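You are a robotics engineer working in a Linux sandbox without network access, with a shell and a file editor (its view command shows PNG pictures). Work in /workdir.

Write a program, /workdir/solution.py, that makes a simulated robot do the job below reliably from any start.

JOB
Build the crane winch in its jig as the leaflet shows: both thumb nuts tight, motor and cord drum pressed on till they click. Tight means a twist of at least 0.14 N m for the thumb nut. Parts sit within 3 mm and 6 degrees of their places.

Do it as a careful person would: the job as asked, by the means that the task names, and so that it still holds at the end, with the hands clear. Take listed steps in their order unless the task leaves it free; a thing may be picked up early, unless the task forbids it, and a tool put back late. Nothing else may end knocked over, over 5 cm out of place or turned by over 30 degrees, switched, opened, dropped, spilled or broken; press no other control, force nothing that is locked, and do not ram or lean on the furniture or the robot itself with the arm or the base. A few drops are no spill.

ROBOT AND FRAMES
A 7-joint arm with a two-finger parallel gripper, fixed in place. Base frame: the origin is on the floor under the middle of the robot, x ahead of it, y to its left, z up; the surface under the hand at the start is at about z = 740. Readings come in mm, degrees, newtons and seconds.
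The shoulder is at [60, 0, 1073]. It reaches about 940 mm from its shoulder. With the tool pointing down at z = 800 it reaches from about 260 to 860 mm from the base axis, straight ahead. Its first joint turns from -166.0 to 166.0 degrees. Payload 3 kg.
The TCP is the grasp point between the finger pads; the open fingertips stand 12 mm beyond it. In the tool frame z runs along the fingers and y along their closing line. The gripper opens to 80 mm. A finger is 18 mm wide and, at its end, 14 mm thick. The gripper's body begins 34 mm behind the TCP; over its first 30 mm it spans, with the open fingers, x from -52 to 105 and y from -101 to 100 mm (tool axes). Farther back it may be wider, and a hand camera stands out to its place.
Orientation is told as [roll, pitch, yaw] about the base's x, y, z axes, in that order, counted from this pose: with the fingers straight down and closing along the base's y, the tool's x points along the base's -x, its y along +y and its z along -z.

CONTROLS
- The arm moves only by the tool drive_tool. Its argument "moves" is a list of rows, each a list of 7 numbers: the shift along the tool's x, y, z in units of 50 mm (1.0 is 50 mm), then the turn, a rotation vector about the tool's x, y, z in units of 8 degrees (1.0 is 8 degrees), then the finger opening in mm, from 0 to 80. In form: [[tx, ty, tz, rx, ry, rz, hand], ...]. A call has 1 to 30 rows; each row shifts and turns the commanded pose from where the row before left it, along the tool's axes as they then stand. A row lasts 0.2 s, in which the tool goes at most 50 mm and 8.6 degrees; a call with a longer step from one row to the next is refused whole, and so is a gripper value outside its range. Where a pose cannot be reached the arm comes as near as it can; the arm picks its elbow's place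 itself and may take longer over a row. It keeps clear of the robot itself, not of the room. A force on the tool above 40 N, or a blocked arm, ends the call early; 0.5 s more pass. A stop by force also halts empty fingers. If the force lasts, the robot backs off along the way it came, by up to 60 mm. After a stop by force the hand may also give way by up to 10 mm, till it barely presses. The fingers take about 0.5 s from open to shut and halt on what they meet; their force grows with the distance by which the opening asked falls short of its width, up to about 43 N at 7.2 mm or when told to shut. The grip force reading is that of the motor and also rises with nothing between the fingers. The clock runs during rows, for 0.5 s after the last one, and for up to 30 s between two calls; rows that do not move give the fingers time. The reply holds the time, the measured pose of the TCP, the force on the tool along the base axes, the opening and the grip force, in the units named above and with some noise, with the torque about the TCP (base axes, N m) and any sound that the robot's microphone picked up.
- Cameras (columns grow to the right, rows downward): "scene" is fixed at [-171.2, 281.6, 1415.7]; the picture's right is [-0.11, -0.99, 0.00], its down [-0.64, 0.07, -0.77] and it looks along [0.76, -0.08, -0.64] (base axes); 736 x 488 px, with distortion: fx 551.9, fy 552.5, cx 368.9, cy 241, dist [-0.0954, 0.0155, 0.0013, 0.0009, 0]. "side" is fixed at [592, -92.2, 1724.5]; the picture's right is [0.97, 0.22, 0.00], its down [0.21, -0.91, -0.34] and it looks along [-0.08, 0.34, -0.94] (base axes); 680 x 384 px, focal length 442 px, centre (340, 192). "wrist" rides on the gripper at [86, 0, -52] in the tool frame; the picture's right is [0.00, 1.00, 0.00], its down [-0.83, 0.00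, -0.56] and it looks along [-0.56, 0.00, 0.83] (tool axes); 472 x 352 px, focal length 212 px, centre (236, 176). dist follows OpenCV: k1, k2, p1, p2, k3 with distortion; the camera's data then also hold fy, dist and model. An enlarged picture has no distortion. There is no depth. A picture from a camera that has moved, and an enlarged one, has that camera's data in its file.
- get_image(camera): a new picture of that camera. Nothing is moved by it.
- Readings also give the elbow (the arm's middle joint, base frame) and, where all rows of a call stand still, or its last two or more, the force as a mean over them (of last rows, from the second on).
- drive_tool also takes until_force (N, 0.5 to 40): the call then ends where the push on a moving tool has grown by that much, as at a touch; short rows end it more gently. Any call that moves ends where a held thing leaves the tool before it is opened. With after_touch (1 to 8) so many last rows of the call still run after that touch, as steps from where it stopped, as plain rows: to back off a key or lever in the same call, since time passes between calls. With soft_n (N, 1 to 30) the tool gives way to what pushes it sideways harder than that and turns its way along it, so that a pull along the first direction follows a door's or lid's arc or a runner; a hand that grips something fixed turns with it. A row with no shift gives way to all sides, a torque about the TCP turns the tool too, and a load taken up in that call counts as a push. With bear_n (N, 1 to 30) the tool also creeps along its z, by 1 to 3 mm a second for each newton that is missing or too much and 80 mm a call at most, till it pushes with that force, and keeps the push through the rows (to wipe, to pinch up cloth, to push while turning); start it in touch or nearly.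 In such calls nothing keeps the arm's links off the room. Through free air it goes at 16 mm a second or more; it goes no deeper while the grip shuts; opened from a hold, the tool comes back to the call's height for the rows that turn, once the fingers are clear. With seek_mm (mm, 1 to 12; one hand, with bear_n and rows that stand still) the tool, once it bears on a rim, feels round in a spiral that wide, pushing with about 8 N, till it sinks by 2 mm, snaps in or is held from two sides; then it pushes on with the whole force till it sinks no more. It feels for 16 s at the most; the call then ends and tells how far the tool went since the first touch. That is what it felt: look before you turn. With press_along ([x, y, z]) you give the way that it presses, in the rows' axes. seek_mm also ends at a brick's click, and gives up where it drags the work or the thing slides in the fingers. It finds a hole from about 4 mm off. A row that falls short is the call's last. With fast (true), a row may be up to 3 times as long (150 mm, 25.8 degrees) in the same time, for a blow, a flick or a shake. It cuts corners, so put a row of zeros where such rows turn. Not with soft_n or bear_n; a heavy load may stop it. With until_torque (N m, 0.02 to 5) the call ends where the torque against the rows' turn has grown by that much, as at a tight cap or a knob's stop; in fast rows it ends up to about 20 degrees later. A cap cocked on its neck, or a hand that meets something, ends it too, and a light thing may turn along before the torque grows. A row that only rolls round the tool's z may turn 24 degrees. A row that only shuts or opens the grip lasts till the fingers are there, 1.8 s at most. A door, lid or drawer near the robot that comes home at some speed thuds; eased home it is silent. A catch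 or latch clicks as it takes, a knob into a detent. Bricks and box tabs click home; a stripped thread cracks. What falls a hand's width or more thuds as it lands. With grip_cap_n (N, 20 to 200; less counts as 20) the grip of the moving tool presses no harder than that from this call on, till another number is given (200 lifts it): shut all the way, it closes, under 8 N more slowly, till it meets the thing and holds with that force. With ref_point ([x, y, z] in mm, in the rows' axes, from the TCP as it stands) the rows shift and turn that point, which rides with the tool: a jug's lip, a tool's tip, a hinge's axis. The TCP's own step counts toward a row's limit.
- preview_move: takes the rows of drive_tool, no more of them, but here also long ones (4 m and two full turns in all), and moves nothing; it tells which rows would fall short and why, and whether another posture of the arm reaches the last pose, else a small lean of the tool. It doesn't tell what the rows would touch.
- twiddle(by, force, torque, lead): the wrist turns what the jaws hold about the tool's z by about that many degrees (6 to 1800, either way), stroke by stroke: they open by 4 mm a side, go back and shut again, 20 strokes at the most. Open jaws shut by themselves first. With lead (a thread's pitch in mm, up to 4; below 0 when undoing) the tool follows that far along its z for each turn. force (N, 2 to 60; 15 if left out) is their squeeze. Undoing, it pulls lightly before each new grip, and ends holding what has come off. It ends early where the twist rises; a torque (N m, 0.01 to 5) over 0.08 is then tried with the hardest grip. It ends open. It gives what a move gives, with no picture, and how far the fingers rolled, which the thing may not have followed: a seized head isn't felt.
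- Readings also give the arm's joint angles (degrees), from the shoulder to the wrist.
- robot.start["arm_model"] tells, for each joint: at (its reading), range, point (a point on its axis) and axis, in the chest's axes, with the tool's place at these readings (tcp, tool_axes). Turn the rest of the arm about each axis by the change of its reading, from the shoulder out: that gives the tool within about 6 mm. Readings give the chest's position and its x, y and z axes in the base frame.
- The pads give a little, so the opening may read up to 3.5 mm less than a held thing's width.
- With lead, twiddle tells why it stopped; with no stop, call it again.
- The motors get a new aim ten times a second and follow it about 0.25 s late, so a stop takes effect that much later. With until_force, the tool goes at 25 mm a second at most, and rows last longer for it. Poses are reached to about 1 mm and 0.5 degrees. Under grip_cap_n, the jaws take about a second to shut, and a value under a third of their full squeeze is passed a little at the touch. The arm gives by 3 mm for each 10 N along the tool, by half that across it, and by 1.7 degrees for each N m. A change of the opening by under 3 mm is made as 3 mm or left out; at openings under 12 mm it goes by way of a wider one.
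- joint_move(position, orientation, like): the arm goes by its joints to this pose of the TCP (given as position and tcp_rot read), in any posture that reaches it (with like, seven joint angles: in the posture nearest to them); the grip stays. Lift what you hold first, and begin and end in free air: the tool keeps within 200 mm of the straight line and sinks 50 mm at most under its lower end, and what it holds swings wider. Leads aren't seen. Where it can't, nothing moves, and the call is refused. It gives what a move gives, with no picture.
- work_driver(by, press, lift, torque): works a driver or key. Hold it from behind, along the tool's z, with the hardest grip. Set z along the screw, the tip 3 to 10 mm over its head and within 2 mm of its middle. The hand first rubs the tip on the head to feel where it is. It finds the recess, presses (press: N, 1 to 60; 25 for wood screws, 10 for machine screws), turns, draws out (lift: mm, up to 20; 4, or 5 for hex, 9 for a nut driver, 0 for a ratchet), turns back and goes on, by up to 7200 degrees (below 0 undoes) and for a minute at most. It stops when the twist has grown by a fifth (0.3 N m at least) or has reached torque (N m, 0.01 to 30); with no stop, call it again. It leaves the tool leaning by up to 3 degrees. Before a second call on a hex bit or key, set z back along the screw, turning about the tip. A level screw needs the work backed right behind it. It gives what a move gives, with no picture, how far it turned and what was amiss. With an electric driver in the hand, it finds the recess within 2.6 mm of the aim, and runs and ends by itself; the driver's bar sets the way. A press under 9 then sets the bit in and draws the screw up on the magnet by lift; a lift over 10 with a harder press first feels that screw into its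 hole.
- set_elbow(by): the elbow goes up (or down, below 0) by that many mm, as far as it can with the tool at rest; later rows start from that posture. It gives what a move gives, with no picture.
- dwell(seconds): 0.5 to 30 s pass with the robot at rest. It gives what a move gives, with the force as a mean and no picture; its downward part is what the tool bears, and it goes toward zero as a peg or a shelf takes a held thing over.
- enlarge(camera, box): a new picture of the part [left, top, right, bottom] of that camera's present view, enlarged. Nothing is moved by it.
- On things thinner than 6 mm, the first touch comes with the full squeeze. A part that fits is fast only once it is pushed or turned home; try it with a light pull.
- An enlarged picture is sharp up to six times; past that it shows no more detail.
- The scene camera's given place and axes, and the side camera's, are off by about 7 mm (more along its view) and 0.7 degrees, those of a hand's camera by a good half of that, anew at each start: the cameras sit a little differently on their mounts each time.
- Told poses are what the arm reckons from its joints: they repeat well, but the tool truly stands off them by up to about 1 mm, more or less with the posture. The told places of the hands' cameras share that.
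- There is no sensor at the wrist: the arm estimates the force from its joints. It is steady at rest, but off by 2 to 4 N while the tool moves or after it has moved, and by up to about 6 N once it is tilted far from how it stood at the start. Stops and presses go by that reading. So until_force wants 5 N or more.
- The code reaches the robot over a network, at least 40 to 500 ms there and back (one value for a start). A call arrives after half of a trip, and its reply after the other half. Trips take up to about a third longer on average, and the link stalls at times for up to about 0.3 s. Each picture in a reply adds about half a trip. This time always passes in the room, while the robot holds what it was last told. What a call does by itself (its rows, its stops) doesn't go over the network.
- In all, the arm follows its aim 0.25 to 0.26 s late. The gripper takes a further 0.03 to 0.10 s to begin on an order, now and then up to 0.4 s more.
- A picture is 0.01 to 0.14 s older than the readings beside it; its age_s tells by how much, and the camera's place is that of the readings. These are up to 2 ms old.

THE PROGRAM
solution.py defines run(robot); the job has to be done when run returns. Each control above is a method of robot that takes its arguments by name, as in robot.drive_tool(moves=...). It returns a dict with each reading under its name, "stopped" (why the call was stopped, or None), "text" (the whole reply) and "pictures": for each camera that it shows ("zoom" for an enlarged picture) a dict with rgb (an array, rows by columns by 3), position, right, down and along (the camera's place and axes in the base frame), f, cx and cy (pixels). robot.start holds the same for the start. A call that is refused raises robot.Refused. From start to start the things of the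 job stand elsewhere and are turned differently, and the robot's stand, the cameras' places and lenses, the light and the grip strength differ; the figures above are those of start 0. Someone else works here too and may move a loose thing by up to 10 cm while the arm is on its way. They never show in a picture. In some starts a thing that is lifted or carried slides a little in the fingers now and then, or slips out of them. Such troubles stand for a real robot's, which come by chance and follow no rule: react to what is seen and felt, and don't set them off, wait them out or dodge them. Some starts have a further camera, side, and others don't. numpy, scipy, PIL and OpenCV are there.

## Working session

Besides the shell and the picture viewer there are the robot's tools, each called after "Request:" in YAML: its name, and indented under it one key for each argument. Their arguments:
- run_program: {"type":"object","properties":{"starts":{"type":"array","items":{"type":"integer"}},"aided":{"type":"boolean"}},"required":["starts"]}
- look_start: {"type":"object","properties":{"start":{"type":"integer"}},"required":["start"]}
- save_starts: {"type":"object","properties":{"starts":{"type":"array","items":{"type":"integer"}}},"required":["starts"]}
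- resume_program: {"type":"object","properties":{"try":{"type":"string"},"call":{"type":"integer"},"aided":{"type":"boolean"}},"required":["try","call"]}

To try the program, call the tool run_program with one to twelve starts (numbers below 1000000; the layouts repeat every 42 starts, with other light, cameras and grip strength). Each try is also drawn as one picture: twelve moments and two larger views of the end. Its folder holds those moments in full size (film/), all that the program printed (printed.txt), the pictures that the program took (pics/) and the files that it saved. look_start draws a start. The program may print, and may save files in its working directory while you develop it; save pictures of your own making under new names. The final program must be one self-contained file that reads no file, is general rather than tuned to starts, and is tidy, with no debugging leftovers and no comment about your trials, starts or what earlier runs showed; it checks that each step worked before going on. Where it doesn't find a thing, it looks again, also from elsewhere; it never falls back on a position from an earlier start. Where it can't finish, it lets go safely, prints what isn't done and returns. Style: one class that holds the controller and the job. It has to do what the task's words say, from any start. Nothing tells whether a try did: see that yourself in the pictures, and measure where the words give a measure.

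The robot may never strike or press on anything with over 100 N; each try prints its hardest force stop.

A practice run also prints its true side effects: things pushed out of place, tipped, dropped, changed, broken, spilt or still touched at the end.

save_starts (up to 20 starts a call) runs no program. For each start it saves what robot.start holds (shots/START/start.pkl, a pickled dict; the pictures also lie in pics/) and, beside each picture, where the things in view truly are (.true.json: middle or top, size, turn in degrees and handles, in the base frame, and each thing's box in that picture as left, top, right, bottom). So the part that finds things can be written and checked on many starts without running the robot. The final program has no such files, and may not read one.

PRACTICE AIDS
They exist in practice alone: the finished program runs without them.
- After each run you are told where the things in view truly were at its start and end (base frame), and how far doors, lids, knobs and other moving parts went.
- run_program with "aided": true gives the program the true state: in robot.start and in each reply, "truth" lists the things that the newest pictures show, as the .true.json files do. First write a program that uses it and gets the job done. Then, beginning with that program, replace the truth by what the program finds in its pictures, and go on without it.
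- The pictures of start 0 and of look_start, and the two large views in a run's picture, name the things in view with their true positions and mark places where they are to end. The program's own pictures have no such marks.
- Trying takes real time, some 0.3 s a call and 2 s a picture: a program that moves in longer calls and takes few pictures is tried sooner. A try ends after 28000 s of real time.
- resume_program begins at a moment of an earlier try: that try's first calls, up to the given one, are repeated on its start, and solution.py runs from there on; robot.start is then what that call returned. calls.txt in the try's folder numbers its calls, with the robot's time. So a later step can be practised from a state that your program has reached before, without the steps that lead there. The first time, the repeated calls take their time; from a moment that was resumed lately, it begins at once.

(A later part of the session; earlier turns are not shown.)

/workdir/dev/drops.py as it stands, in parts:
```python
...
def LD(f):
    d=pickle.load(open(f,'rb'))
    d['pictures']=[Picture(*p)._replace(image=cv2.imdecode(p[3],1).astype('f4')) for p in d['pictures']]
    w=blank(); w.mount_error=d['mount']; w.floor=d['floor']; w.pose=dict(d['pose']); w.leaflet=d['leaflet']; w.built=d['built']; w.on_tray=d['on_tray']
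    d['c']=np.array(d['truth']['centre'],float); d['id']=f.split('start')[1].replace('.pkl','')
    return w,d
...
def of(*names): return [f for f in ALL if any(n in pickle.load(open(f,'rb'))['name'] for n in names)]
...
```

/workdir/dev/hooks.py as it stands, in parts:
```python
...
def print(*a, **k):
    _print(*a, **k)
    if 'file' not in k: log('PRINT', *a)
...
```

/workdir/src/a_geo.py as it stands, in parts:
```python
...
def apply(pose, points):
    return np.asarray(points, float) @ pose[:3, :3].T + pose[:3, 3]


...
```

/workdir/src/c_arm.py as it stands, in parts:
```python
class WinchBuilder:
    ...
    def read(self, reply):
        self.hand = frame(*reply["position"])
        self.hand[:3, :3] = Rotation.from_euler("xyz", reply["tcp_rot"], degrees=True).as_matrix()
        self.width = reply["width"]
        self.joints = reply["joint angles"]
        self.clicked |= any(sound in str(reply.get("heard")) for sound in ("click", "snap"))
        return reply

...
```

```bash
cd /workdir && cat dev/hooks.py dev/off.py dev/recs.py dev/rv.py dev/drops.py dev/sum.sh dev/lv.sh dev/ed.py; nproc; ls runs | tail -30
```

```text
# ======================= DEV HOOKS =======================
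import pickle, glob, time
np.set_printoptions(suppress=True, linewidth=200)
LOGF = open('log.txt', 'w')
NCALL = [0]
NFIT = [0]
def log(*a):
    print(*a, file=LOGF, flush=True)
def R(x, n=1): return np.round(np.asarray(x, float), n).tolist()
class Spy:
    def __init__(s, robot): s._r = robot; s.start = robot.start; s.Refused = robot.Refused; s.w = None
    def __getattr__(s, k):
        f = getattr(s._r, k)
        def g(**kw):
            NCALL[0] += 1
            r = f(**kw)
            if 'position' in r:
                o = {a: b for a, b in kw.items() if a != 'moves'}
                p = apply(inv(s.w.floor), r['position'])
                extra = {a: b for a, b in r.items() if a not in ('stopped','text','t','position','tcp_rot','force','torque','width','gripper_force','joint angles','elbow','chest position','chest axes','pictures','truth','mean force',"joints allow a turn about the tool's z of")}
                log(f"#{NCALL[0]} t{r['t']:.0f} {k[:5]} n{len(kw.get('moves', []))}", o or '', 'p', R(p, 2), R(np.array(r['tcp_rot']) - [0, 0, yaw_of(s.w.floor)]), 'F', r['force'], 'T', r['torque'][2], 'w', r['width'], 'g', r['gripper_force'], 'j3/7', r['joint angles'][2], r['joint angles'][6], (r['stopped'] or '')[:70], {a: str(b)[:60] for a, b in extra.items() if not a.startswith('stopped in')} or '')
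                if k != 'drive_tool' or kw.get('bear_n'): log('    TEXT', ' | '.join(l for l in r['text'].split('\n') if not l.startswith(('t:','position','tcp_rot','force','width','gripper','joint','elbow','chest'))))
            if r.get('heard'): log('    HEARD', r['heard'])
            if 'truth' in r and 'pictures' in r and r['pictures']:
                w = s.w; now = {}
                for t in r['truth']:
                    c = np.array(t['centre'], float)
                    if w.held and TRUE[w.held] == t['name'] and norm(c - w.hand[:3, 3]) < 45:
                        mid = (CLOUDS[w.held].min(0) + CLOUDS[w.held].max(0)) / 2
                        log('    TRUE in hand', R(apply(inv(w.hand), c)), 'tilt', t['tilt'], 'mine', R(apply(w.in_hand, mid)), 'tilt', R(tilt_of(w.hand @ w.in_hand)))
                        continue
                    old = SEEN.setdefault(t['name'], [])
                    key = np.r_[c, t['tilt'] / 3]
                    if all(norm(key - o) > 3 for o in old):
                        old.append(key)
                        if len(old) > (2 if t['name'] in ('thumb nut', 'short shaft') else 1): log('    TRUE moved', t['name'], R(apply(inv(w.floor), c)), 'yaw', R(wrap(t['yaw'] - yaw_of(w.floor))), 'tilt', t['tilt'])
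            return r
        return g
SEEN = {}
TRUE = {'case': 'winch case', 'bridge': 'bridge plate', 'left shaft': 'short shaft', 'middle shaft': 'short shaft', 'left nut': 'thumb nut', 'right nut': 'thumb nut', 'motor': 'winch motor', 'drum': 'cord drum', **{k: k for k in ('long shaft', 'red gear', 'green gear', 'white gear', 'spacer')}}
def overlay(w, pic, body, others=(), k=1.0):
    im = np.clip(pic.image, 0, 255).astype('u1')[..., ::-1].copy()
    uv, n, _, _ = w.edges(pic, body, others, np.eye(4))
    if len(uv):
        off, cl = w.nearest_edges(pic.image, uv, n, 1.5)
        for a, o, c in zip(uv, off, cl):
            cv2.circle(im, tuple(np.round(a * 16).astype(int)), 10, (255, 255, 0) if abs(o) < 1 and c > .4 else (255, 0, 255), -1, cv2.LINE_AA, 4)
    return im[::-1, ::-1].copy()
_fit = WinchBuilder.fit
def fit(self, body, pictures, spread, pivot, others=()):
    motion, support = _fit(self, body, pictures, spread, pivot, others)
    NFIT[0] += 1
    nm = '+'.join(next((k for k, v in [*SHAPES.items(), *TOOTHLESS.items()] if v is s), '?') for s, _ in body)[:40]
    P = inv(self.floor) @ motion @ body[0][1]
    log(f'   fit{NFIT[0]} {nm} q={support:.2f} d', R(untwist(inv(pivot) @ motion @ pivot), 2), 'at', R(P[:3, 3], 2), R(yaw_of(P)), 'tilt', R(tilt_of(P)))
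    cv2.imwrite(f'f{NFIT[0]:03d}.jpg', overlay(self, pictures[-1], [(s, motion @ p) for s, p in body], others))
    pickle.dump(dict(body=[([(type(x).__name__, *x) for x in s], p) for s, p in body], others=[([(type(x).__name__, *x) for x in s], p) for s, p in others],
        pictures=[tuple(p._replace(image=cv2.imencode('.png', np.clip(p.image + .5, 0, 255).astype('u1'))[1])) for p in pictures], spread=spread, pivot=pivot, mount=self.mount_error, motion=motion, floor=self.floor), open(f'f{NFIT[0]:03d}.pkl', 'wb'))
    return motion, support
WinchBuilder.fit = fit
def save(w, tag):
    pickle.dump({k: v for k, v in w.__dict__.items() if k not in ('robot', 'reply', 'survey', 'mount')}, open(f'state_{tag.replace(" ", "_")}.pkl', 'wb'))
    log(f'=== STATE {tag} after call {NCALL[0]}')
def make(robot, state=None):
    spy = Spy(robot); w = WinchBuilder(spy); spy.w = w
    if state:
        w.__dict__.update(pickle.load(open(glob.glob('/workdir/runs/' + state)[0], 'rb'))); w.read(robot.start); w.aim = w.hand
    return w

def traced(fn):
    f = getattr(WinchBuilder, fn)
    def g(self, *a, **k):
        log(f'>> {fn}', *[x for x in a if isinstance(x, str)])
        out = f(self, *a, **k)
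        log(f'<< {fn}', *[x for x in a if isinstance(x, str)], out if isinstance(out, (bool, np.bool_, float, list)) else '', f'gap {self.gap(a[0]):.1f}' if fn in ('insert', 'press_home') else '')
        if fn == 'comb': log('   FOUND', a[0], told(self, a[0], self.pose[a[0]]))
        if fn == 'mount': self.built.append(a[0]); save(self, a[0]); self.built.pop()
        if fn == 'survey': save(self, 'survey')
        return out
    setattr(WinchBuilder, fn, g)
for fn in ('survey', 'mount', 'pick', 'insert', 'press_home', 'check_seat', 'search', 'put_down', 'take_stock', 'tighten', 'comb'): traced(fn)
def packed(p): return tuple(p._replace(image=cv2.imencode('.png', np.clip(p.image + .5, 0, 255).astype('u1'))[1]))
def told(w, name, pose): return f"at {R(apply(inv(w.floor) @ pose, MIDDLES[name]))} tilt {tilt_of(pose):.1f} yaw {wrap(yaw_of(pose) - yaw_of(w.floor)):.0f}"
_recognise = WinchBuilder.recognise
def recognise(self, name, pictures, point, reach, height):
    t = time.process_time(); out = _recognise(self, name, pictures, point, reach, height)
    log(f'   REC r{NCALL[0]} {name} {"3d" if height else "scan"} {R(apply(inv(self.floor), point), 0)} score {out[0][0]:.2f}', told(self, name, out[0][1]), f'{time.process_time() - t:.1f}s')
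    pickle.dump(dict(name=name, pictures=[packed(p) for p in pictures], args=(point, reach, height), pose=dict(self.pose), floor=self.floor, mount=self.mount_error, leaflet=self.leaflet, built=list(self.built), on_tray=list(self.on_tray), out=out[:5]), open(f'r{NCALL[0]:03d}.pkl', 'wb'))
    cv2.imwrite(f'r{NCALL[0]:03d}.jpg', np.hstack([overlay(self, p, [(TOOTHLESS[name], out[0][1])]) for p in pictures]))
    return out
WinchBuilder.recognise = recognise
_choose = WinchBuilder.choose_grip
def choose_grip(self, name):
    t = time.process_time()
    if name in self.astray: save(self, f'grip{NCALL[0]}')
    out = _choose(self, name); h = out[0]
    if name in self.astray: log(f'   GRIP {name}', told(self, name, self.pose[name]), f'pitch {-np.degrees(np.arcsin(h[2, 0])):.0f} roll {np.degrees(np.arcsin(h[2, 1])):.0f} wrist {self.wrist(h):.0f} in-hand tilt {tilt_of(inv(h) @ self.pose[name]):.0f}', 'hold', R(apply(inv(self.pose[name]), h[:3, 3])), out[1:], f'{time.process_time() - t:.1f}s')
    return out
WinchBuilder.choose_grip = choose_grip
_print = print
def print(*a, **k):
    _print(*a, **k)
    if 'file' not in k: log('PRINT', *a)
_picture = WinchBuilder.picture
def picture(self, points=None):
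    p = _picture(self, points)
    if points is None:
        pickle.dump((tuple(p._replace(image=cv2.imencode('.png', np.clip(p.image + .5, 0, 255).astype('u1'))[1])), self.mount_error, self.floor, self.pose), open(f'o{NCALL[0]:03d}.pkl', 'wb'))
    return p
WinchBuilder.picture = picture
def quick_nuts():
    def tighten(self, name): return True
    WinchBuilder.tighten = tighten
    _s = WinchBuilder.check_seat
    WinchBuilder.check_seat = lambda self, name: True if name in NUTS else _s(self, name)
def finish(w):
    """the job from a saved state on"""
    w.survey = lambda: None
    _m = w.mount
    done = list(w.built)
    def mount(name):
        if name in done: w.built.remove(name); return True
        return _m(name)
    w.mount = mount
    w.build()
def lab_drops(robot, groups):
    """opens the fingers once in mid-carry for one part of each group"""
    rng = np.random.default_rng(int(robot.start['pictures']['scene']['rgb'].astype(int).sum()))
    DROP = [g[rng.integers(len(g))] for g in groups]
    log('LAB drops', DROP)
    _r = WinchBuilder.run_rows
    def run_rows(self, rows, goal, **o):
        if self.held in DROP and len(rows) > 9 and not o:
            DROP.remove(self.held); k = int(rng.integers(3, min(len(rows), 28) - 1))
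            self.read(self.robot.drive_tool(moves=rows[:k] + [r[:6] + [min(self.width + 8, 80)] for r in rows[k:k + 2]]))
            self.aim, self.grip_width = self.hand, 99
            raise RuntimeError(f'LAB dropped the {self.held} at row {k} of {len(rows)}')
        return _r(self, rows, goal, **o)
    WinchBuilder.run_rows = run_rows
# offline harness
import sys,pickle,glob,json,time
sys.path.insert(0,'/workdir/dev')
from mont import mont
import os
src=''.join(open(f).read() for f in sorted(glob.glob('/workdir/src/[a-y]_*.py')))
if 'class WinchBuilder' not in src: src=src.replace('    # ------------------------------------------------------------------ pictures','class WinchBuilder:\n    #',1)
exec(compile(src,'winch','exec'))
def blank():
    w=WinchBuilder.__new__(WinchBuilder); w.mount_error=np.eye(4); w.pose={}; w.random=np.random.default_rng(0); w.width=80; w.held=None
    return w
def LP(w,run,n):
    f=glob.glob(f'/workdir/runs/{run}/v{n:03d}_*.pkl')[0]
    p,r=pickle.load(open(f,'rb')); w.width=r['width']; return w.develop(p)
def overlay(w,pic,body,others=(),k=1.5):
    im=cv2.resize(np.clip(pic.image,0,255).astype('u1')[...,::-1],None,fx=k,fy=k,interpolation=cv2.INTER_CUBIC)
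    uv,n,_,_=w.edges(pic,body,others,np.eye(4))
    if len(uv):
        off,cl=w.nearest_edges(pic.image,uv,n,1.5)
        for a,o,c in zip(uv,off,cl):
            cv2.circle(im,tuple(np.round(((a+.5)*k-.5)*16).astype(int)),13,(255,255,0) if abs(o)<1 and c>.4 else (255,0,255),-1,cv2.LINE_AA,4)
    return im[::-1,::-1].copy()
def truth(s):
    out={}
    for f in glob.glob(f'/workdir/shots/{s}/pics/*.true.json'):
        for t in json.load(open(f))['things']: out[(t['name'],tuple(t['centre']))]=t
    return list(out.values())
def LF(run,n):
    d=pickle.load(open(glob.glob(f'/workdir/runs/{run}*/f{n:03d}.pkl')[0],'rb'))
    mk=lambda L:[([globals()[x[0]](*x[1:]) for x in s],p) for s,p in L]
    d['body'],d['others']=mk(d['body']),mk(d['others'])
    d['pictures']=[Picture(*p)._replace(image=cv2.imdecode(p[3],1).astype('f4')) for p in d['pictures']]
    w=blank(); w.mount_error=d['mount']; w.floor=d['floor']
    return w,d
def refine(cases,make,P,spread,sd=0.4,quiet=False,show=None,hunt=True):
    """cases: list of (w,picture,pose,others); make(P)->shape; joint LSQ of P and each pose."""
    P=dict(P); P0=dict(P); keys=list(P); spread=np.maximum(spread,1e-4); n=len(keys)
    poses=[(w.fit([(make(P),T)],[p],spread,T,o)[0] if hunt else np.eye(4))@T for w,p,T,o in cases]
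    for reach in (4,3,3,2,2,1.5,1.5):
        A=np.diag(np.r_[[sd**-2.]*n,np.tile(spread**-2,len(cases))]); 
        g=np.r_[[(P0[k]-P[k])/sd**2 for k in keys],np.concatenate([-untwist(inv(c[2])@T)/spread**2 for c,T in zip(cases,poses)])]; qs=[]
        for i,((w,p,_,o),T) in enumerate(zip(cases,poses)):
            uv,nr,sl,sc=w.edges(p,[(make(P),T)],o,T); J=np.zeros((len(uv),len(g)))
            for j,k in enumerate(keys):
                u2=w.edges(p,[(make({**P,k:P[k]+1e-7}),T)],o,T)[0]
                if len(u2)==len(uv): J[:,j]=((u2-uv)*nr).sum(1)/1e-7
            J[:,n+6*i:n+6*i+6]=np.einsum('ni,nij->nj',nr,sl)
            off,cl=w.nearest_edges(p.image,uv,nr,reach); wt=cl/(1+(off/(.5*reach))**2)**2/1.0
            A+=(J.T*wt)@J; g+=(J.T*wt)@off; qs.append(round(float((cl*(abs(off)<1)).mean()),2))
        x=np.linalg.solve(A,g)
        for j,k in enumerate(keys): P[k]+=x[j]
        poses=[T@twist(x[n+6*i:n+6*i+6]) for i,T in enumerate(poses)]
    s=np.sqrt(np.diag(inv(A)))
    print(' '.join(f'{k}={P[k]:.2f}({s[j]:.2f})' for j,k in enumerate(keys)),'q',qs)
    if not quiet:
        for c,T in zip(cases,poses): print('    ',np.round(untwist(inv(c[0].floor)@T),2).tolist())
    if show is not None: show+= [overlay(w,p,[(make(P),T)],o,1) for (w,p,_,o),T in zip(cases,poses)]
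    return P
def case_of(run,n,fitted=True,i=0,pic=-1):
    w,d=LF(run,n); return (w,d['pictures'][pic],(d['motion'] if fitted else np.eye(4))@d['body'][i][1],d['others'])
def LS(run,tag):
    w=blank(); w.__dict__.update(pickle.load(open(glob.glob(f'/workdir/runs/{run}/state_{tag}.pkl')[0],'rb'))); w.joints=[0]*7; return w
def describe(w,name,h):
    P=inv(w.floor)@h
    return f'at {np.round(P[:3,3],1)} yaw {yaw_of(P):.0f} pitch {-np.degrees(np.arcsin(h[2,0])):.0f} roll {np.degrees(np.arcsin(h[2,1])):.0f} wrist {w.wrist(h):.0f} in-hand tilt {tilt_of(inv(h)@w.pose[name]):.0f}'
import sys,re,glob,numpy as np
TR={'case': 'winch case', 'bridge': 'bridge plate', 'left shaft': 'short shaft', 'middle shaft': 'short shaft', 'left nut': 'thumb nut', 'right nut': 'thumb nut', 'motor': 'winch motor', 'drum': 'cord drum'}
for d in sorted(glob.glob(f'/workdir/runs/{sys.argv[1]}*/')):
    L=open(d+'log.txt').read().split('\n'); last={}; prev=None
    for i,l in enumerate(L):
        m=re.match(r'\s+TRUE moved (.*?) (\[.*\]) yaw (\S+) tilt (\S+)',l)
        if m: last[m[1]]=(np.array(eval(m[2])),m[4])
        m=re.match(r'\s+REC (r\d+) (.*?) 3d (\[.*?\]) score (\S+) at (\[.*?\]) tilt (\S+) yaw \S+ (\S+)',l)
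        if m:
            q=re.search(r'q=(\S+)',L[i+1]); t=last.get(TR.get(m[2],m[2]))
            e=np.linalg.norm(t[0]-eval(m[5])) if t else -1
            s=f"{d[-9:-1]:9} {m[1]} {m[2]:11} score {m[4]} q {q[1] if q else ''} moved {np.linalg.norm((np.array(eval(m[3]))-eval(m[5]))[:2]):3.0f} err {e:5.1f} tilt {m[6]:>5} true {t[1] if t else '?':>3} {m[7]}"
            print(s)
# rv.py RUN:N ... -> raw pictures (top) of recognise calls
import sys,pickle,cv2,numpy as np,glob
rows=[]
for a in sys.argv[1:]:
    run,n=a.split(':'); d=pickle.load(open(f'/workdir/runs/{run}/r{int(n):03d}.pkl','rb'))
    ims=[cv2.imdecode(p[3],1)[::-1,::-1,::-1] for p in d['pictures']]
    ov=cv2.imread(f'/workdir/runs/{run}/r{int(n):03d}.jpg')[:,:472]
    rows.append(np.hstack(([ov]+ims+[0*ov]*3)[:4]))
m=np.vstack(rows); cv2.imwrite('/workdir/dev/m1.png',cv2.resize(m,None,fx=.8,fy=.8,interpolation=cv2.INTER_AREA))
exec(open('/workdir/dev/off.py').read())
def LD(f):
    d=pickle.load(open(f,'rb'))
    d['pictures']=[Picture(*p)._replace(image=cv2.imdecode(p[3],1).astype('f4')) for p in d['pictures']]
    w=blank(); w.mount_error=d['mount']; w.floor=d['floor']; w.pose=dict(d['pose']); w.leaflet=d['leaflet']; w.built=d['built']; w.on_tray=d['on_tray']
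    d['c']=np.array(d['truth']['centre'],float); d['id']=f.split('start')[1].replace('.pkl','')
    return w,d
ALL=[f for f in sorted(glob.glob('/workdir/runs/028_start*/d??.pkl')) if pickle.load(open(f,'rb'))['truth']['centre'][2]>300]
def of(*names): return [f for f in ALL if any(n in pickle.load(open(f,'rb'))['name'] for n in names)]
def plain(w,p,c):
    im=np.clip(p.image,0,255).astype('u1')[...,::-1].copy(); uv=w.project(p,c[None])[0]
    cv2.drawMarker(im,tuple(np.round(uv).astype(int)),(255,0,255),cv2.MARKER_CROSS,8); return im[::-1,::-1].copy()
#!/bin/bash
# one-paragraph summary per run folder
for d in /workdir/runs/$1*/; do echo "== $(basename $d): $(tail -1 $d/calls.txt | cut -c1-14) | $(cat $d/printed.txt | cut -c1-150 | tail -1)"
python - $d <<'PY'
import sys,re
out=[];pecks=0;cur='';last=''
for l in open(sys.argv[1]+'log.txt'):
    l=l.strip()
    if l.startswith('#'):
        last=l.split()[0]
        if "'until_force': 6.0" in l and 'n' in l: pecks+=1
        if 'seek_mm' in l: out.append(f'seek({cur}){last}')
        if 'stopped' in l and 'as much as was asked' not in l and 'until_force' not in l and 'until_torque' not in l: out.append(f'STOP{last}:'+l[l.index('stopped'):][:70])
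        if 'out of reach' in l: out.append(f'reach{last}')
        m=re.search(r' g ([\d.]+)',l)
        if cur=='case' and m and float(m[1])>10 and not any(o.startswith('grip') for o in out): out.append('grip'+m[1])
    if l.startswith('>> mount'): cur=l[9:]
    if l.startswith('>> insert'): pecks=0
    if l.startswith('<< insert') and pecks>2: out.append(f'{l[3:]} x{pecks}')
    if l.startswith(('>> search','>> put_down','>> comb')): out.append(l[3:]+last)
    if l.startswith(('NIP','FOUND')): out.append(l)
    if l.startswith('PRINT Try'): out.append(l[20:]+last)
    if l.startswith('HEARD') and not(cur in('motor','drum') and 'snap' in l): out.append(l+last)
print("   ","; ".join(out).replace("stopped in row","row").replace("the held thing left the tool; the commanded pose is","LEFT")[:int(sys.argv[2]) if len(sys.argv)>2 else 900])
PY
done
#!/bin/bash
# lv.sh RUN_startN 'from-regex' 'to-regex' [max lines] [width]: compact log range
cat /workdir/runs/$1/log.txt | sed 's/, /,/g; s/drive //; s/ T [-0-9.]* w/ w/; s/ j3\/7 [-0-9.]* [-0-9.]*//; s/out of reach,approached as far as the arm can/OOR/; s/: the force on the tool changed.*//; s/until_force/uf/; s/stopped in row/STOP/' | uniq | sed -n "/$2/,/$3/p" | cut -c1-${5:-150} | head -${4:-60}
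import re
def sub(f,a,b,n=1):
    s=open(f).read(); assert s.count(a)>=1,(f,a); 
    if n==1: assert s.count(a)==1,(f,a,s.count(a))
    open(f,'w').write(s.replace(a,b))
2
028_start16
028_start19
028_start2
028_start4
028_start5
028_start7
028_start8
028_start9
029_start7
030_start7
031_start0
031_start1
031_start11
031_start14
031_start15
031_start18
031_start3
031_start4
031_start48
031_start53
031_start6
031_start9
032_start1
032_start10
032_start12
032_start13
032_start2
032_start5
032_start7
032_start8
```

```bash
cd /workdir && python dev/recs.py 032 | grep shaft | cut -c1-120; cat > /tmp/a.py <<'E'
exec(open('/workdir/dev/drops.py').read())
for f in of('shaft'):
    w,d=LD(f); print(f[-22:],d['name'],np.round(apply(inv(w.floor),d['c']),1),d['truth']['tilt'],len(d['pictures']),list(d.keys()) if f==of('shaft')[0] else '')
E
python /tmp/a.py
```

```text
2_start1  r100 long shaft  score 0.13 q 0.27 moved  22 err 153.5 tilt  49.2 true  90 8.0s
2_start1  r110 long shaft  score 0.29 q 0.60 moved   1 err 175.8 tilt  89.7 true  90 9.3s
2_start1  r117 long shaft  score 0.28 q 0.28 moved   4 err 174.2 tilt  91.4 true  90 9.7s
2_start1  r125 long shaft  score 0.29 q 0.56 moved  22 err 185.8 tilt  89.0 true  90 7.4s
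2_start1  r131 long shaft  score 0.28 q 0.50 moved  11 err 175.7 tilt  91.2 true  90 8.5s
2_start1  r137 long shaft  score 0.29 q 0.50 moved  15 err 174.5 tilt  97.8 true  90 8.7s
2_start1  r143 long shaft  score 0.29 q 0.35 moved   3 err 176.8 tilt  91.1 true  90 9.1s
2_start1  r150 long shaft  score 0.28 q 0.44 moved   3 err 174.7 tilt  98.3 true  90 8.1s
2_start1  r158 long shaft  score 0.26 q 0.47 moved  22 err 188.4 tilt  98.2 true  90 7.2s
2_start1  r164 long shaft  score 0.29 q 0.64 moved  14 err 176.3 tilt  95.0 true  90 5.0s
2_start1  r170 long shaft  score 0.28 q 0.69 moved   9 err 170.1 tilt  98.0 true  90 6.5s
2_start1  r177 long shaft  score 0.28 q 0.56 moved   7 err 174.8 tilt  90.4 true  90 6.5s
2_start1  r184 long shaft  score 0.29 q 0.22 moved   2 err 175.7 tilt  95.4 true  90 6.5s
2_start1  r192 long shaft  score 0.28 q 0.45 moved  20 err 187.4 tilt  92.8 true  90 5.8s
2_start1  r198 long shaft  score 0.28 q 0.45 moved  15 err 174.8 tilt  88.4 true  90 6.8s
2_start1  r204 long shaft  score 0.29 q 0.48 moved   1 err 176.4 tilt  96.8 true  90 6.2s
2_start1  r210 long shaft  score 0.29 q 0.50 moved  11 err 177.3 tilt  97.7 true  90 5.6s
2_start1  r221 long shaft  score 0.28 q 0.28 moved   2 err 177.8 tilt  92.1 true  90 6.8s
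2_start1  r229 long shaft  score 0.29 q 0.39 moved  16 err 174.7 tilt  89.4 true  90 5.3s
2_start1  r235 long shaft  score 0.28 q 0.47 moved  16 err 188.2 tilt  92.8 true  90 6.5s
2_start1  r241 long shaft  score 0.28 q 0.43 moved  17 err 174.8 tilt  90.1 true  90 5.3s
2_start1  r247 long shaft  score 0.27 q 0.50 moved   6 err 133.4 tilt  88.9 true  90 5.0s
2_start1  r259 long shaft  score 0.26 q 0.37 moved  19 err 140.9 tilt  81.9 true  90 4.3s
2_start1  r265 long shaft  score 0.27 q 0.45 moved  14 err 136.8 tilt  93.2 true  90 5.1s
2_start1  r271 long shaft  score 0.29 q 0.43 moved   3 err 136.4 tilt  87.0 true  90 5.1s
2_start1  r279 long shaft  score 0.27 q 0.49 moved  17 err 136.6 tilt  91.7 true  90 5.1s
2_start1  r285 long shaft  score 0.26 q 0.45 moved   3 err 136.0 tilt  90.0 true  90 5.1s
2_start1  r291 long shaft  score 0.26 q 0.28 moved   4 err 133.0 tilt 102.1 true  90 8.1s
2_start1  r299 long shaft  score 0.25 q 0.37 moved   6 err 103.2 tilt  17.9 true  90 9.8s
2_start1  r305 long shaft  score 0.26 q 0.42 moved  21 err 105.0 tilt  17.3 true  90 10.1s
2_start1  r311 long shaft  score 0.23 q 0.37 moved  10 err 110.0 tilt   8.6 true  90 9.5s
2_start1  r324 long shaft  score 0.33 q 0.53 moved   7 err 138.5 tilt  89.2 true  90 9.5s
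2_start1  r351 long shaft  score 0.21 q 0.42 moved  17 err 121.5 tilt  83.1 true  90 5.1s
2_start1  r357 long shaft  score 0.24 q 0.45 moved   1 err 119.5 tilt  79.5 true  90 5.0s
2_start1  r365 long shaft  score 0.24 q 0.33 moved  17 err  52.1 tilt  97.7 true  90 4.2s
2_start1  r371 long shaft  score 0.20 q 0.66 moved   1 err 162.0 tilt  99.8 true  90 4.3s
_start10  r59 left shaft  score 0.19 q 0.62 moved  23 err   2.7 tilt  78.4 true  90 6.8s
_start10  r65 left shaft  score 0.20 q 0.62 moved   0 err   1.0 tilt  91.7 true  90 6.1s
_start10  r73 left shaft  score 0.20 q 0.64 moved   9 err   1.4 tilt  91.6 true  90 5.4s
_start10  r79 left shaft  score 0.25 q 0.00 moved  17 err  60.1 tilt  91.9 true  90 7.4s
_start10  r87 left shaft  score 0.25 q 0.00 moved   6 err  60.8 tilt  93.3 true  90 5.9s
_start10  r93 left shaft  score 0.19 q 0.00 moved  22 err  69.5 tilt  93.5 true  90 6.3s
_start10  r105 left shaft  score 0.34 q 0.74 moved   2 err   0.4 tilt  88.5 true  90 7.9s
_start10  r116 left shaft  score 0.09 q 0.66 moved   8 err   5.6 tilt  60.9 true  90 6.1s
_start10  r124 left shaft  score 0.24 q 0.00 moved  20 err  62.6 tilt  90.5 true  90 7.2s
_start10  r130 left shaft  score 0.24 q 0.40 moved   2 err  59.2 tilt  89.9 true  90 6.4s
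_start10  r138 left shaft  score 0.16 q 0.54 moved  26 err  68.9 tilt  75.8 true  90 8.3s
_start10  r144 left shaft  score 0.27 q 0.50 moved  22 err  59.3 tilt  90.9 true  90 7.6s
_start10  r150 left shaft  score 0.24 q 0.00 moved   2 err  60.4 tilt  85.1 true  90 4.5s
_start10  r156 left shaft  score 0.23 q 0.00 moved   3 err  57.2 tilt  74.5 true  90 5.6s
_start10  r164 left shaft  score 0.19 q 0.23 moved  25 err 113.9 tilt  76.5 true  90 6.6s
_start10  r170 left shaft  score 0.20 q 0.00 moved  16 err 114.7 tilt  71.1 true  90 6.1s
_start10  r178 left shaft  score 0.26 q 0.39 moved  27 err  59.2 tilt  90.1 true  90 5.7s
_start10  r184 left shaft  score 0.21 q 0.32 moved  24 err  59.5 tilt  98.3 true  90 4.4s
_start10  r192 left shaft  score 0.25 q 0.46 moved   5 err  80.8 tilt  87.6 true  90 4.4s
_start10  r198 left shaft  score 0.24 q 0.29 moved  10 err  79.5 tilt  98.2 true  90 4.7s
_start10  r211 left shaft  score 0.25 q 0.38 moved  18 err  82.9 tilt  95.1 true  90 5.4s
_start10  r217 left shaft  score 0.26 q 0.23 moved   4 err  81.8 tilt  86.9 true  90 4.7s
_start10  r225 left shaft  score 0.25 q 0.47 moved   3 err  84.3 tilt  91.8 true  90 4.9s
_start10  r231 left shaft  score 0.25 q 0.40 moved  12 err 126.7 tilt  16.8 true  90 6.2s
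_start10  r237 left shaft  score 0.27 q 0.38 moved   8 err 123.6 tilt  19.5 true  90 6.9s
_start10  r245 left shaft  score 0.24 q 0.43 moved   8 err 123.0 tilt   6.5 true  90 5.0s
_start10  r253 left shaft  score 0.25 q 0.51 moved   4 err  27.8 tilt  81.0 true  90 4.8s
_start10  r259 left shaft  score 0.24 q 0.40 moved  17 err  27.9 tilt  81.6 true  90 4.7s
_start10  r265 left shaft  score 0.25 q 0.56 moved   1 err  27.2 tilt  80.5 true  90 5.0s
_start10  r379 left shaft  score 0.41 q 0.47 moved   8 err   1.6 tilt  92.0 true  90 2.7s
_start10  r407 left shaft  score 0.11 q 0.55 moved  20 err   3.0 tilt  83.3 true  90 4.0s
_start10  r415 left shaft  score 0.16 q 0.00 moved  11 err  17.2 tilt  70.9 true  90 4.4s
_start10  r421 left shaft  score 0.19 q 0.00 moved   3 err  55.6 tilt  70.4 true  90 6.1s
_start10  r429 left shaft  score 0.21 q 0.00 moved  14 err  54.3 tilt  70.4 true  90 6.5s
_start10  r439 left shaft  score 0.20 q 0.47 moved  19 err 127.9 tilt  70.9 true  90 5.2s
_start10  r445 left shaft  score 0.20 q 0.00 moved   1 err 127.1 tilt  71.5 true  90 5.2s
_start10  r451 left shaft  score 0.21 q 0.30 moved  15 err 109.6 tilt  88.9 true  90 3.9s
_start10  r459 left shaft  score 0.18 q 0.00 moved  20 err 121.0 tilt  69.9 true  90 5.4s
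_start10  r467 left shaft  score 0.29 q 0.39 moved   4 err 183.3 tilt  90.9 true  90 5.6s
_start10  r478 left shaft  score 0.30 q 0.53 moved   2 err 185.2 tilt  86.0 true  90 6.8s
_start10  r490 left shaft  score 0.30 q 0.51 moved   1 err 185.9 tilt  86.7 true  90 5.8s
_start10  r501 left shaft  score 0.29 q 0.41 moved   2 err 186.9 tilt  86.0 true  90 7.4s
_start10  r514 left shaft  score 0.29 q 0.51 moved  16 err 258.6 tilt  94.9 true  90 7.2s
_start10  r520 left shaft  score 0.30 q 0.56 moved   1 err 258.4 tilt  91.2 true  90 5.5s
_start12  r79 middle shaft score 0.18 q 0.36 moved  26 err  76.8 tilt  86.7 true  90 7.5s
_start12  r87 middle shaft score 0.17 q 0.00 moved   4 err  75.1 tilt  93.8 true  90 7.7s
_start12  r93 middle shaft score 0.27 q 0.00 moved  11 err  11.9 tilt  92.4 true  90 8.4s
_start12  r101 middle shaft score 0.26 q 0.62 moved   6 err  12.0 tilt  92.5 true  90 8.3s
_start12  r108 middle shaft score 0.23 q 0.29 moved   1 err  11.9 tilt  92.9 true  90 6.0s
_start12  r116 middle shaft score 0.25 q 0.58 moved  10 err  76.3 tilt  87.9 true  90 7.7s
_start12  r123 middle shaft score 0.26 q 0.00 moved   2 err  77.8 tilt  99.3 true  90 9.7s
_start12  r131 middle shaft score 0.26 q 0.44 moved  15 err  76.9 tilt  87.2 true  90 8.4s
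_start12  r137 middle shaft score 0.26 q 0.34 moved   3 err  75.8 tilt  96.3 true  90 8.2s
_start12  r143 middle shaft score 0.21 q 0.00 moved  22 err  91.2 tilt  89.4 true  90 5.7s
_start12  r151 middle shaft score 0.17 q 0.36 moved   6 err 113.6 tilt  16.7 true  90 6.1s
_start12  r157 middle shaft score 0.24 q 0.00 moved  10 err 115.4 tilt  70.1 true  90 6.2s
_start12  r165 middle shaft score 0.25 q 0.00 moved  17 err  60.8 tilt  97.3 true  90 5.2s
_start12  r171 middle shaft score 0.23 q 0.51 moved   4 err  11.7 tilt  94.7 true  90 4.2s
_start12  r183 middle shaft score 0.26 q 0.50 moved   9 err  66.0 tilt  89.3 true   0 4.8s
_start12  r191 middle shaft score 0.27 q 0.00 moved  16 err  73.0 tilt  72.1 true   0 4.9s
_start12  r197 middle shaft score 0.21 q 0.44 moved   4 err  63.2 tilt  60.1 true   0 4.9s
_start12  r205 middle shaft score 0.25 q 0.46 moved   6 err  65.6 tilt  87.3 true   0 6.0s
_start12  r211 middle shaft score 0.25 q 0.40 moved  14 err  94.0 tilt  20.4 true   0 5.6s
_start12  r217 middle shaft score 0.22 q 0.34 moved   0 err  93.1 tilt  18.0 true   0 6.9s
_start12  r228 middle shaft score 0.28 q 0.52 moved   6 err  68.2 tilt  87.9 true   0 6.2s
_start12  r236 middle shaft score 0.29 q 0.47 moved   9 err  72.6 tilt  86.7 true   0 4.5s
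_start12  r242 middle shaft score 0.22 q 0.47 moved  14 err  87.2 tilt   7.2 true   0 5.7s
_start12  r248 middle shaft score 0.24 q 0.48 moved   6 err  93.1 tilt  20.7 true   0 5.0s
_start12  r263 middle shaft score 0.21 q 0.43 moved  12 err  73.9 tilt  93.6 true   7 4.9s
_start12  r271 middle shaft score 0.46 q 0.54 moved  10 err  34.2 tilt  95.9 true   7 3.5s
_start12  r281 middle shaft score 0.41 q 0.61 moved   2 err  34.5 tilt  94.0 true   7 3.5s
_start12  r292 middle shaft score 0.40 q 0.74 moved   1 err  33.0 tilt  85.3 true   7 6.5s
_start12  r303 middle shaft score 0.40 q 0.65 moved   2 err  35.7 tilt  93.2 true   6 6.1s
_start13  r58 left shaft  score -0.01 q 0.20 moved  28 err 101.7 tilt  44.1 true  90 4.9s
_start13  r66 left shaft  score 0.18 q 0.28 moved  10 err  69.1 tilt  93.4 true  90 7.7s
_start13  r72 left shaft  score 0.21 q 0.47 moved  15 err  35.4 tilt  97.1 true  90 7.5s
_start13  r78 left shaft  score 0.32 q 0.53 moved  30 err   2.3 tilt  88.7 true  90 7.2s
_start13  r84 left shaft  score 0.39 q 0.58 moved   0 err   1.6 tilt  91.8 true  90 6.2s
_start13  r101 left shaft  score 0.42 q 0.49 moved  10 err   0.6 tilt  90.1 true  90 4.9s
_start13  r121 left shaft  score 0.09 q 0.15 moved   7 err  11.4 tilt  36.0 true 180 3.4s
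_start13  r135 left shaft  score 0.13 q 0.28 moved  23 err 126.5 tilt  63.1 true 180 7.6s
_start13  r141 left shaft  score 0.21 q 0.00 moved  14 err 101.7 tilt  71.6 true 180 6.0s
_start13  r149 left shaft  score 0.21 q 0.29 moved  13 err 162.1 tilt  99.7 true 180 6.3s
_start13  r155 left shaft  score 0.24 q 0.24 moved  17 err 154.4 tilt  99.7 true 180 5.5s
_start13  r163 left shaft  score 0.17 q 0.36 moved   2 err 187.2 tilt  86.5 true 180 3.5s
_start13  r169 left shaft  score 0.19 q 0.41 moved  11 err 177.9 tilt  82.6 true 180 3.7s
_start13  r178 left shaft  score 0.05 q 0.23 moved  12 err 240.0 tilt  95.5 true 180 3.2s
_start13  r184 left shaft  score 0.14 q 0.77 moved   3 err 186.3 tilt  91.2 true 180 3.7s
_start13  r195 left shaft  score 0.15 q 0.58 moved  16 err 170.3 tilt  86.1 true 180 3.8s
_start13  r203 left shaft  score 0.17 q 0.37 moved  22 err 152.9 tilt  82.4 true 180 4.1s
_start13  r211 left shaft  score 0.18 q 0.40 moved  23 err 152.1 tilt  90.2 true 180 3.9s
_start13  r217 left shaft  score 0.17 q 0.40 moved   3 err 151.9 tilt  81.8 true 180 3.5s
_start13  r225 left shaft  score 0.21 q 0.29 moved  11 err 183.7 tilt  81.8 true 180 3.5s
_start13  r231 left shaft  score 0.09 q 0.37 moved  15 err 274.5 tilt  90.0 true 180 3.3s
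_start13  r240 left shaft  score 0.06 q 0.26 moved  11 err 240.5 tilt  88.5 true 180 3.7s
_start13  r248 left shaft  score 0.20 q 0.45 moved  10 err 192.0 tilt  84.1 true 180 3.5s
_start13  r254 left shaft  score 0.19 q 0.46 moved  17 err 189.5 tilt  92.7 true 180 3.8s
_start13  r260 left shaft  score 0.21 q 0.52 moved   2 err 189.7 tilt  88.6 true 180 2.8s
_start13  r270 left shaft  score 0.20 q 0.57 moved   2 err 188.5 tilt  88.1 true 180 2.8s
_start13  r278 left shaft  score 0.19 q 0.41 moved   5 err 185.0 tilt  77.4 true 180 3.1s
_start13  r284 left shaft  score 0.20 q 0.55 moved  14 err 188.6 tilt  86.1 true 180 2.8s
_start13  r290 left shaft  score 0.19 q 0.46 moved   1 err 189.2 tilt  84.7 true 180 3.0s
_start13  r300 left shaft  score 0.09 q 0.36 moved  23 err 275.7 tilt  88.0 true 180 2.6s
_start13  r306 left shaft  score 0.17 q 0.44 moved  22 err 152.4 tilt  89.6 true 180 6.6s
_start13  r316 left shaft  score 0.20 q 0.46 moved   3 err 190.0 tilt  88.1 true 180 5.5s
_start13  r326 left shaft  score 0.18 q 0.46 moved   6 err 185.2 tilt  80.1 true 180 6.6s
_start13  r333 left shaft  score 0.20 q 0.49 moved  13 err 189.6 tilt  86.9 true 180 5.2s
_start13  r339 left shaft  score 0.19 q 0.48 moved   2 err 189.6 tilt  86.3 true 180 5.0s
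_start13  r347 left shaft  score 0.21 q 0.46 moved   8 err 189.0 tilt  78.3 true 180 5.3s
_start13  r355 left shaft  score 0.18 q 0.49 moved  23 err 151.9 tilt  89.9 true 180 4.7s
_start13  r361 left shaft  score 0.17 q 0.39 moved   2 err 152.9 tilt  81.0 true 180 4.0s
_start13  r367 left shaft  score 0.18 q 0.41 moved  18 err 185.3 tilt  74.9 true 180 3.1s
_start13  r377 left shaft  score 0.10 q 0.48 moved   2 err   1.7 tilt   2.6 true 180 2.6s
_start13  r389 left shaft  score 0.21 q 0.40 moved   2 err 188.2 tilt  84.7 true 180 3.0s
_start13  r398 left shaft  score 0.17 q 0.42 moved   7 err 184.3 tilt  81.1 true 180 3.1s
_start13  r404 left shaft  score 0.20 q 0.50 moved  15 err 189.2 tilt  85.8 true 180 2.7s
_start13  r410 left shaft  score 0.21 q 0.39 moved   6 err 193.0 tilt  89.5 true 180 2.9s
_start13  r418 left shaft  score 0.21 q 0.42 moved   7 err 190.5 tilt  86.7 true 180 4.9s
_start13  r426 left shaft  score 0.17 q 0.46 moved  24 err 151.6 tilt  90.6 true 180 5.2s
_start13  r434 left shaft  score 0.08 q 0.26 moved  10 err  11.2 tilt  36.4 true 180 3.7s
_start13  r445 left shaft  score 0.05 q 0.23 moved  12 err 240.0 tilt  95.8 true 180 2.7s
_start13  r457 left shaft  score 0.13 q 0.29 moved  25 err 127.2 tilt  67.1 true 180 4.6s
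_start13  r463 left shaft  score 0.22 q 0.00 moved   2 err 102.3 tilt  72.2 true 180 5.2s
_start13  r471 left shaft  score 0.09 q 0.25 moved  15 err 222.7 tilt  90.0 true 180 3.5s
_start13  r479 left shaft  score 0.28 q 0.51 moved   0 err 214.9 tilt  92.4 true 180 5.2s
_start13  r485 left shaft  score 0.24 q 0.45 moved  15 err 224.2 tilt  81.8 true 180 7.2s
_start13  r491 left shaft  score 0.24 q 0.51 moved  13 err 226.7 tilt  85.8 true 180 6.6s
_start13  r497 left shaft  score 0.25 q 0.49 moved   5 err 224.9 tilt  54.0 true 180 6.3s
_start13  r509 left shaft  score 0.30 q 0.55 moved   3 err 217.4 tilt  86.7 true 180 7.5s
_start13  r520 left shaft  score 0.29 q 0.54 moved   1 err 218.8 tilt  84.3 true 180 7.3s
2_start2  r99 long shaft  score 0.11 q 0.28 moved   5 err  74.4 tilt  36.0 true  90 6.9s
2_start2  r107 long shaft  score 0.46 q 0.55 moved   4 err   1.1 tilt  89.8 true  90 4.5s
2_start2  r118 long shaft  score 0.45 q 0.54 moved   2 err   1.0 tilt  90.4 true  90 7.2s
2_start5  r300 left shaft  score 0.19 q 0.35 moved  18 err  15.8 tilt  68.1 true  90 6.3s
2_start5  r308 left shaft  score 0.34 q 0.56 moved   2 err   3.8 tilt  64.3 true  90 5.7s
2_start5  r315 left shaft  score 0.35 q 0.48 moved   2 err   3.6 tilt  64.1 true  90 4.7s
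2_start5  r327 left shaft  score 0.29 q 0.39 moved   2 err   4.8 tilt  61.8 true  90 4.5s
2_start5  r335 left shaft  score 0.28 q 0.51 moved  11 err   3.3 tilt  60.7 true  90 4.6s
2_start5  r341 left shaft  score 0.21 q 0.00 moved  17 err  33.1 tilt  71.7 true  90 4.5s
2_start5  r348 left shaft  score 0.29 q 0.36 moved   1 err   0.4 tilt  95.7 true  90 4.9s
2_start5  r356 left shaft  score 0.30 q 0.37 moved  15 err   1.9 tilt  62.7 true  90 6.3s
2_start5  r362 left shaft  score 0.29 q 0.45 moved   2 err   1.9 tilt  62.9 true  90 7.7s
2_start5  r368 left shaft  score 0.20 q 0.00 moved   1 err  68.2 tilt  71.8 true  90 5.9s
2_start5  r376 left shaft  score 0.13 q 0.38 moved  21 err  39.3 tilt  43.6 true  90 6.2s
2_start5  r382 left shaft  score 0.22 q 0.00 moved  13 err  33.3 tilt  73.0 true  90 5.0s
2_start5  r389 left shaft  score 0.27 q 0.00 moved   1 err   1.2 tilt  93.4 true  90 4.8s
2_start5  r397 left shaft  score 0.30 q 0.53 moved  13 err   2.7 tilt  65.8 true  90 5.1s
2_start5  r403 left shaft  score 0.28 q 0.43 moved   1 err   3.4 tilt  61.5 true  90 5.5s
2_start5  r409 left shaft  score 0.29 q 0.40 moved  14 err   2.0 tilt  64.2 true  90 8.0s
2_start5  r415 left shaft  score 0.27 q 0.48 moved   2 err   4.3 tilt  61.5 true  90 8.1s
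2_start5  r423 left shaft  score 0.13 q 0.36 moved  12 err  53.2 tilt  59.2 true  90 6.4s
2_start5  r429 left shaft  score 0.18 q 0.00 moved  13 err  63.3 tilt  70.9 true  90 6.6s
2_start5  r436 left shaft  score 0.28 q 0.45 moved   1 err   3.4 tilt  62.4 true  90 7.6s
2_start5  r444 left shaft  score 0.30 q 0.50 moved  13 err   3.4 tilt  63.8 true  90 8.6s
2_start5  r450 left shaft  score 0.29 q 0.56 moved   1 err   4.0 tilt  63.4 true  90 8.8s
2_start5  r457 left shaft  score 0.29 q 0.44 moved   3 err   1.9 tilt  63.1 true  90 9.0s
2_start5  r465 left shaft  score 0.28 q 0.46 moved  14 err   3.0 tilt  62.1 true  90 5.1s
2_start5  r471 left shaft  score 0.28 q 0.50 moved   1 err   3.4 tilt  62.9 true  90 5.1s
2_start5  r477 left shaft  score 0.18 q 0.00 moved   1 err  49.4 tilt  70.7 true  90 5.1s
2_start5  r484 left shaft  score 0.29 q 0.46 moved   1 err   2.5 tilt  64.6 true  90 5.2s
2_start5  r492 left shaft  score 0.29 q 0.45 moved  14 err   3.2 tilt  61.8 true  90 5.5s
2_start5  r498 left shaft  score 0.27 q 0.39 moved   1 err   2.6 tilt  63.0 true  90 5.5s
2_start5  r504 left shaft  score 0.20 q 0.00 moved   1 err  68.7 tilt  71.6 true  90 4.6s
2_start5  r512 left shaft  score 0.21 q 0.00 moved   7 err  31.6 tilt  72.0 true  90 5.0s
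2_start5  r518 left shaft  score 0.21 q 0.00 moved  10 err  32.2 tilt  72.8 true  90 5.3s
2_start5  r525 left shaft  score 0.28 q 0.47 moved   1 err   4.7 tilt  61.6 true  90 6.4s
2_start5  r534 left shaft  score 0.30 q 0.36 moved  14 err   2.4 tilt  64.3 true  90 6.6s
2_start5  r540 left shaft  score 0.29 q 0.47 moved   1 err   2.8 tilt  61.6 true  90 6.7s
2_start5  r546 left shaft  score 0.30 q 0.39 moved  14 err   2.7 tilt  64.0 true  90 7.3s
2_start5  r552 left shaft  score 0.29 q 0.43 moved   2 err   1.8 tilt  63.0 true  90 7.9s
2_start7  r74 middle shaft score 0.30 q 0.00 moved  13 err   1.0 tilt  93.5 true  90 8.6s
2_start7  r82 middle shaft score 0.30 q 0.00 moved   5 err   5.8 tilt  98.5 true  90 7.5s
2_start7  r88 middle shaft score 0.21 q 0.25 moved   1 err  47.7 tilt  93.6 true  90 6.1s
2_start7  r96 middle shaft score 0.24 q 0.23 moved  12 err  46.1 tilt 102.1 true  90 7.3s
2_start7  r102 middle shaft score 0.24 q 0.38 moved  20 err  47.5 tilt  93.5 true  90 7.7s
2_start7  r108 middle shaft score 0.20 q 0.23 moved  13 err  52.8 tilt 103.2 true  90 7.8s
2_start7  r116 middle shaft score 0.13 q 0.35 moved  18 err  34.9 tilt  30.4 true  90 4.6s
2_start7  r122 middle shaft score 0.18 q 0.00 moved  17 err  78.9 tilt  72.6 true  90 7.6s
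2_start7  r130 middle shaft score 0.20 q 0.31 moved  15 err 107.2 tilt  74.6 true  90 6.8s
2_start7  r136 middle shaft score 0.26 q 0.33 moved  14 err  65.7 tilt  90.9 true  90 7.7s
2_start7  r142 middle shaft score 0.26 q 0.33 moved   0 err  65.8 tilt  99.0 true  90 8.0s
2_start7  r150 middle shaft score 0.19 q 0.00 moved   1 err  94.9 tilt  72.1 true  90 6.2s
2_start7  r158 middle shaft score 0.23 q 0.41 moved  12 err 170.7 tilt  98.2 true  90 5.7s
2_start7  r164 middle shaft score 0.23 q 0.40 moved  10 err 171.8 tilt  86.0 true  90 5.6s
2_start7  r174 middle shaft score 0.12 q 0.00 moved  13 err 173.4 tilt   1.9 true  90 5.9s
2_start7  r181 middle shaft score 0.16 q 0.54 moved   3 err 171.6 tilt  91.4 true  90 4.5s
2_start7  r193 middle shaft score 0.08 q 0.28 moved  19 err 253.1 tilt  93.3 true  90 3.5s
2_start7  r203 middle shaft score 0.09 q 0.30 moved  15 err 257.1 tilt  91.7 true  90 3.4s
2_start7  r218 middle shaft score 0.28 q 0.51 moved   7 err 261.8 tilt  93.8 true  90 5.4s
2_start7  r224 middle shaft score 0.28 q 0.56 moved   9 err 248.6 tilt  93.1 true  90 5.6s
2_start7  r235 middle shaft score 0.28 q 0.53 moved  18 err 262.6 tilt  97.1 true  90 5.7s
2_start7  r241 middle shaft score 0.27 q 0.53 moved   2 err 261.7 tilt  98.5 true  90 5.4s
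2_start7  r255 middle shaft score 0.27 q 0.46 moved   4 err 260.8 tilt  95.1 true  90 4.3s
2_start7  r265 middle shaft score 0.30 q 0.48 moved  19 err 265.0 tilt 100.2 true  90 4.4s
2_start7  r271 middle shaft score 0.28 q 0.55 moved   2 err 263.4 tilt 104.2 true  90 4.7s
2_start7  r283 middle shaft score 0.28 q 0.50 moved   2 err 263.9 tilt 100.0 true  90 8.5s
2_start7  r291 middle shaft score 0.29 q 0.52 moved   7 err 249.9 tilt  94.9 true  90 8.5s
2_start7  r302 middle shaft score 0.29 q 0.51 moved  12 err 259.5 tilt  92.4 true  90 8.2s
2_start7  r308 middle shaft score 0.29 q 0.46 moved  10 err 267.2 tilt 102.8 true  90 8.0s
2_start7  r322 middle shaft score 0.28 q 0.54 moved   4 err 266.5 tilt  97.5 true  90 7.8s
2_start7  r334 middle shaft score 0.27 q 0.51 moved   2 err 266.7 tilt  94.0 true  90 4.4s
2_start7  r345 middle shaft score 0.27 q 0.61 moved   2 err 265.2 tilt  91.0 true  90 4.2s
2_start7  r352 middle shaft score 0.27 q 0.52 moved   1 err 265.9 tilt  92.8 true  90 4.3s
2_start8  r100 long shaft  score 0.42 q 0.46 moved   9 err   1.5 tilt  90.8 true  90 6.6s
2_start8  r120 long shaft  score 0.51 q 0.56 moved  31 err   1.9 tilt  89.5 true  90 4.4s
2_start8  r126 long shaft  score 0.51 q 0.62 moved   1 err   1.7 tilt  90.0 true  90 5.9s
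2_start8  r198 long shaft  score 0.41 q 0.63 moved   5 err   1.7 tilt  89.3 true  92 6.9s
uns/028_start0/d01.pkl left shaft [-5.7  8.5 30. ] 0 3 ['name', 'pictures', 'truth', 'off', 'fall', 'pose', 'floor', 'mount', 'leaflet', 'built', 'on_tray', 'yaw', 'c', 'id']
uns/028_start0/d02.pkl middle shaft [19.8 -1.4 15. ] 90 3 
uns/028_start0/d03.pkl long shaft [51.6 21.9 42. ] 0 3 
uns/028_start9/d01.pkl left shaft [-22.6  21.7  14.5] 90 3 
uns/028_start9/d02.pkl middle shaft [14.8 13.9 14.5] 90 3 
uns/028_start9/d03.pkl long shaft [48.8 -0.2 14.5] 90 3 
```

```bash
cd /workdir && python dev/rv.py 032_start10:65 032_start12:101 032_start5:308 032_start13:377
```

```text
(no output)
```

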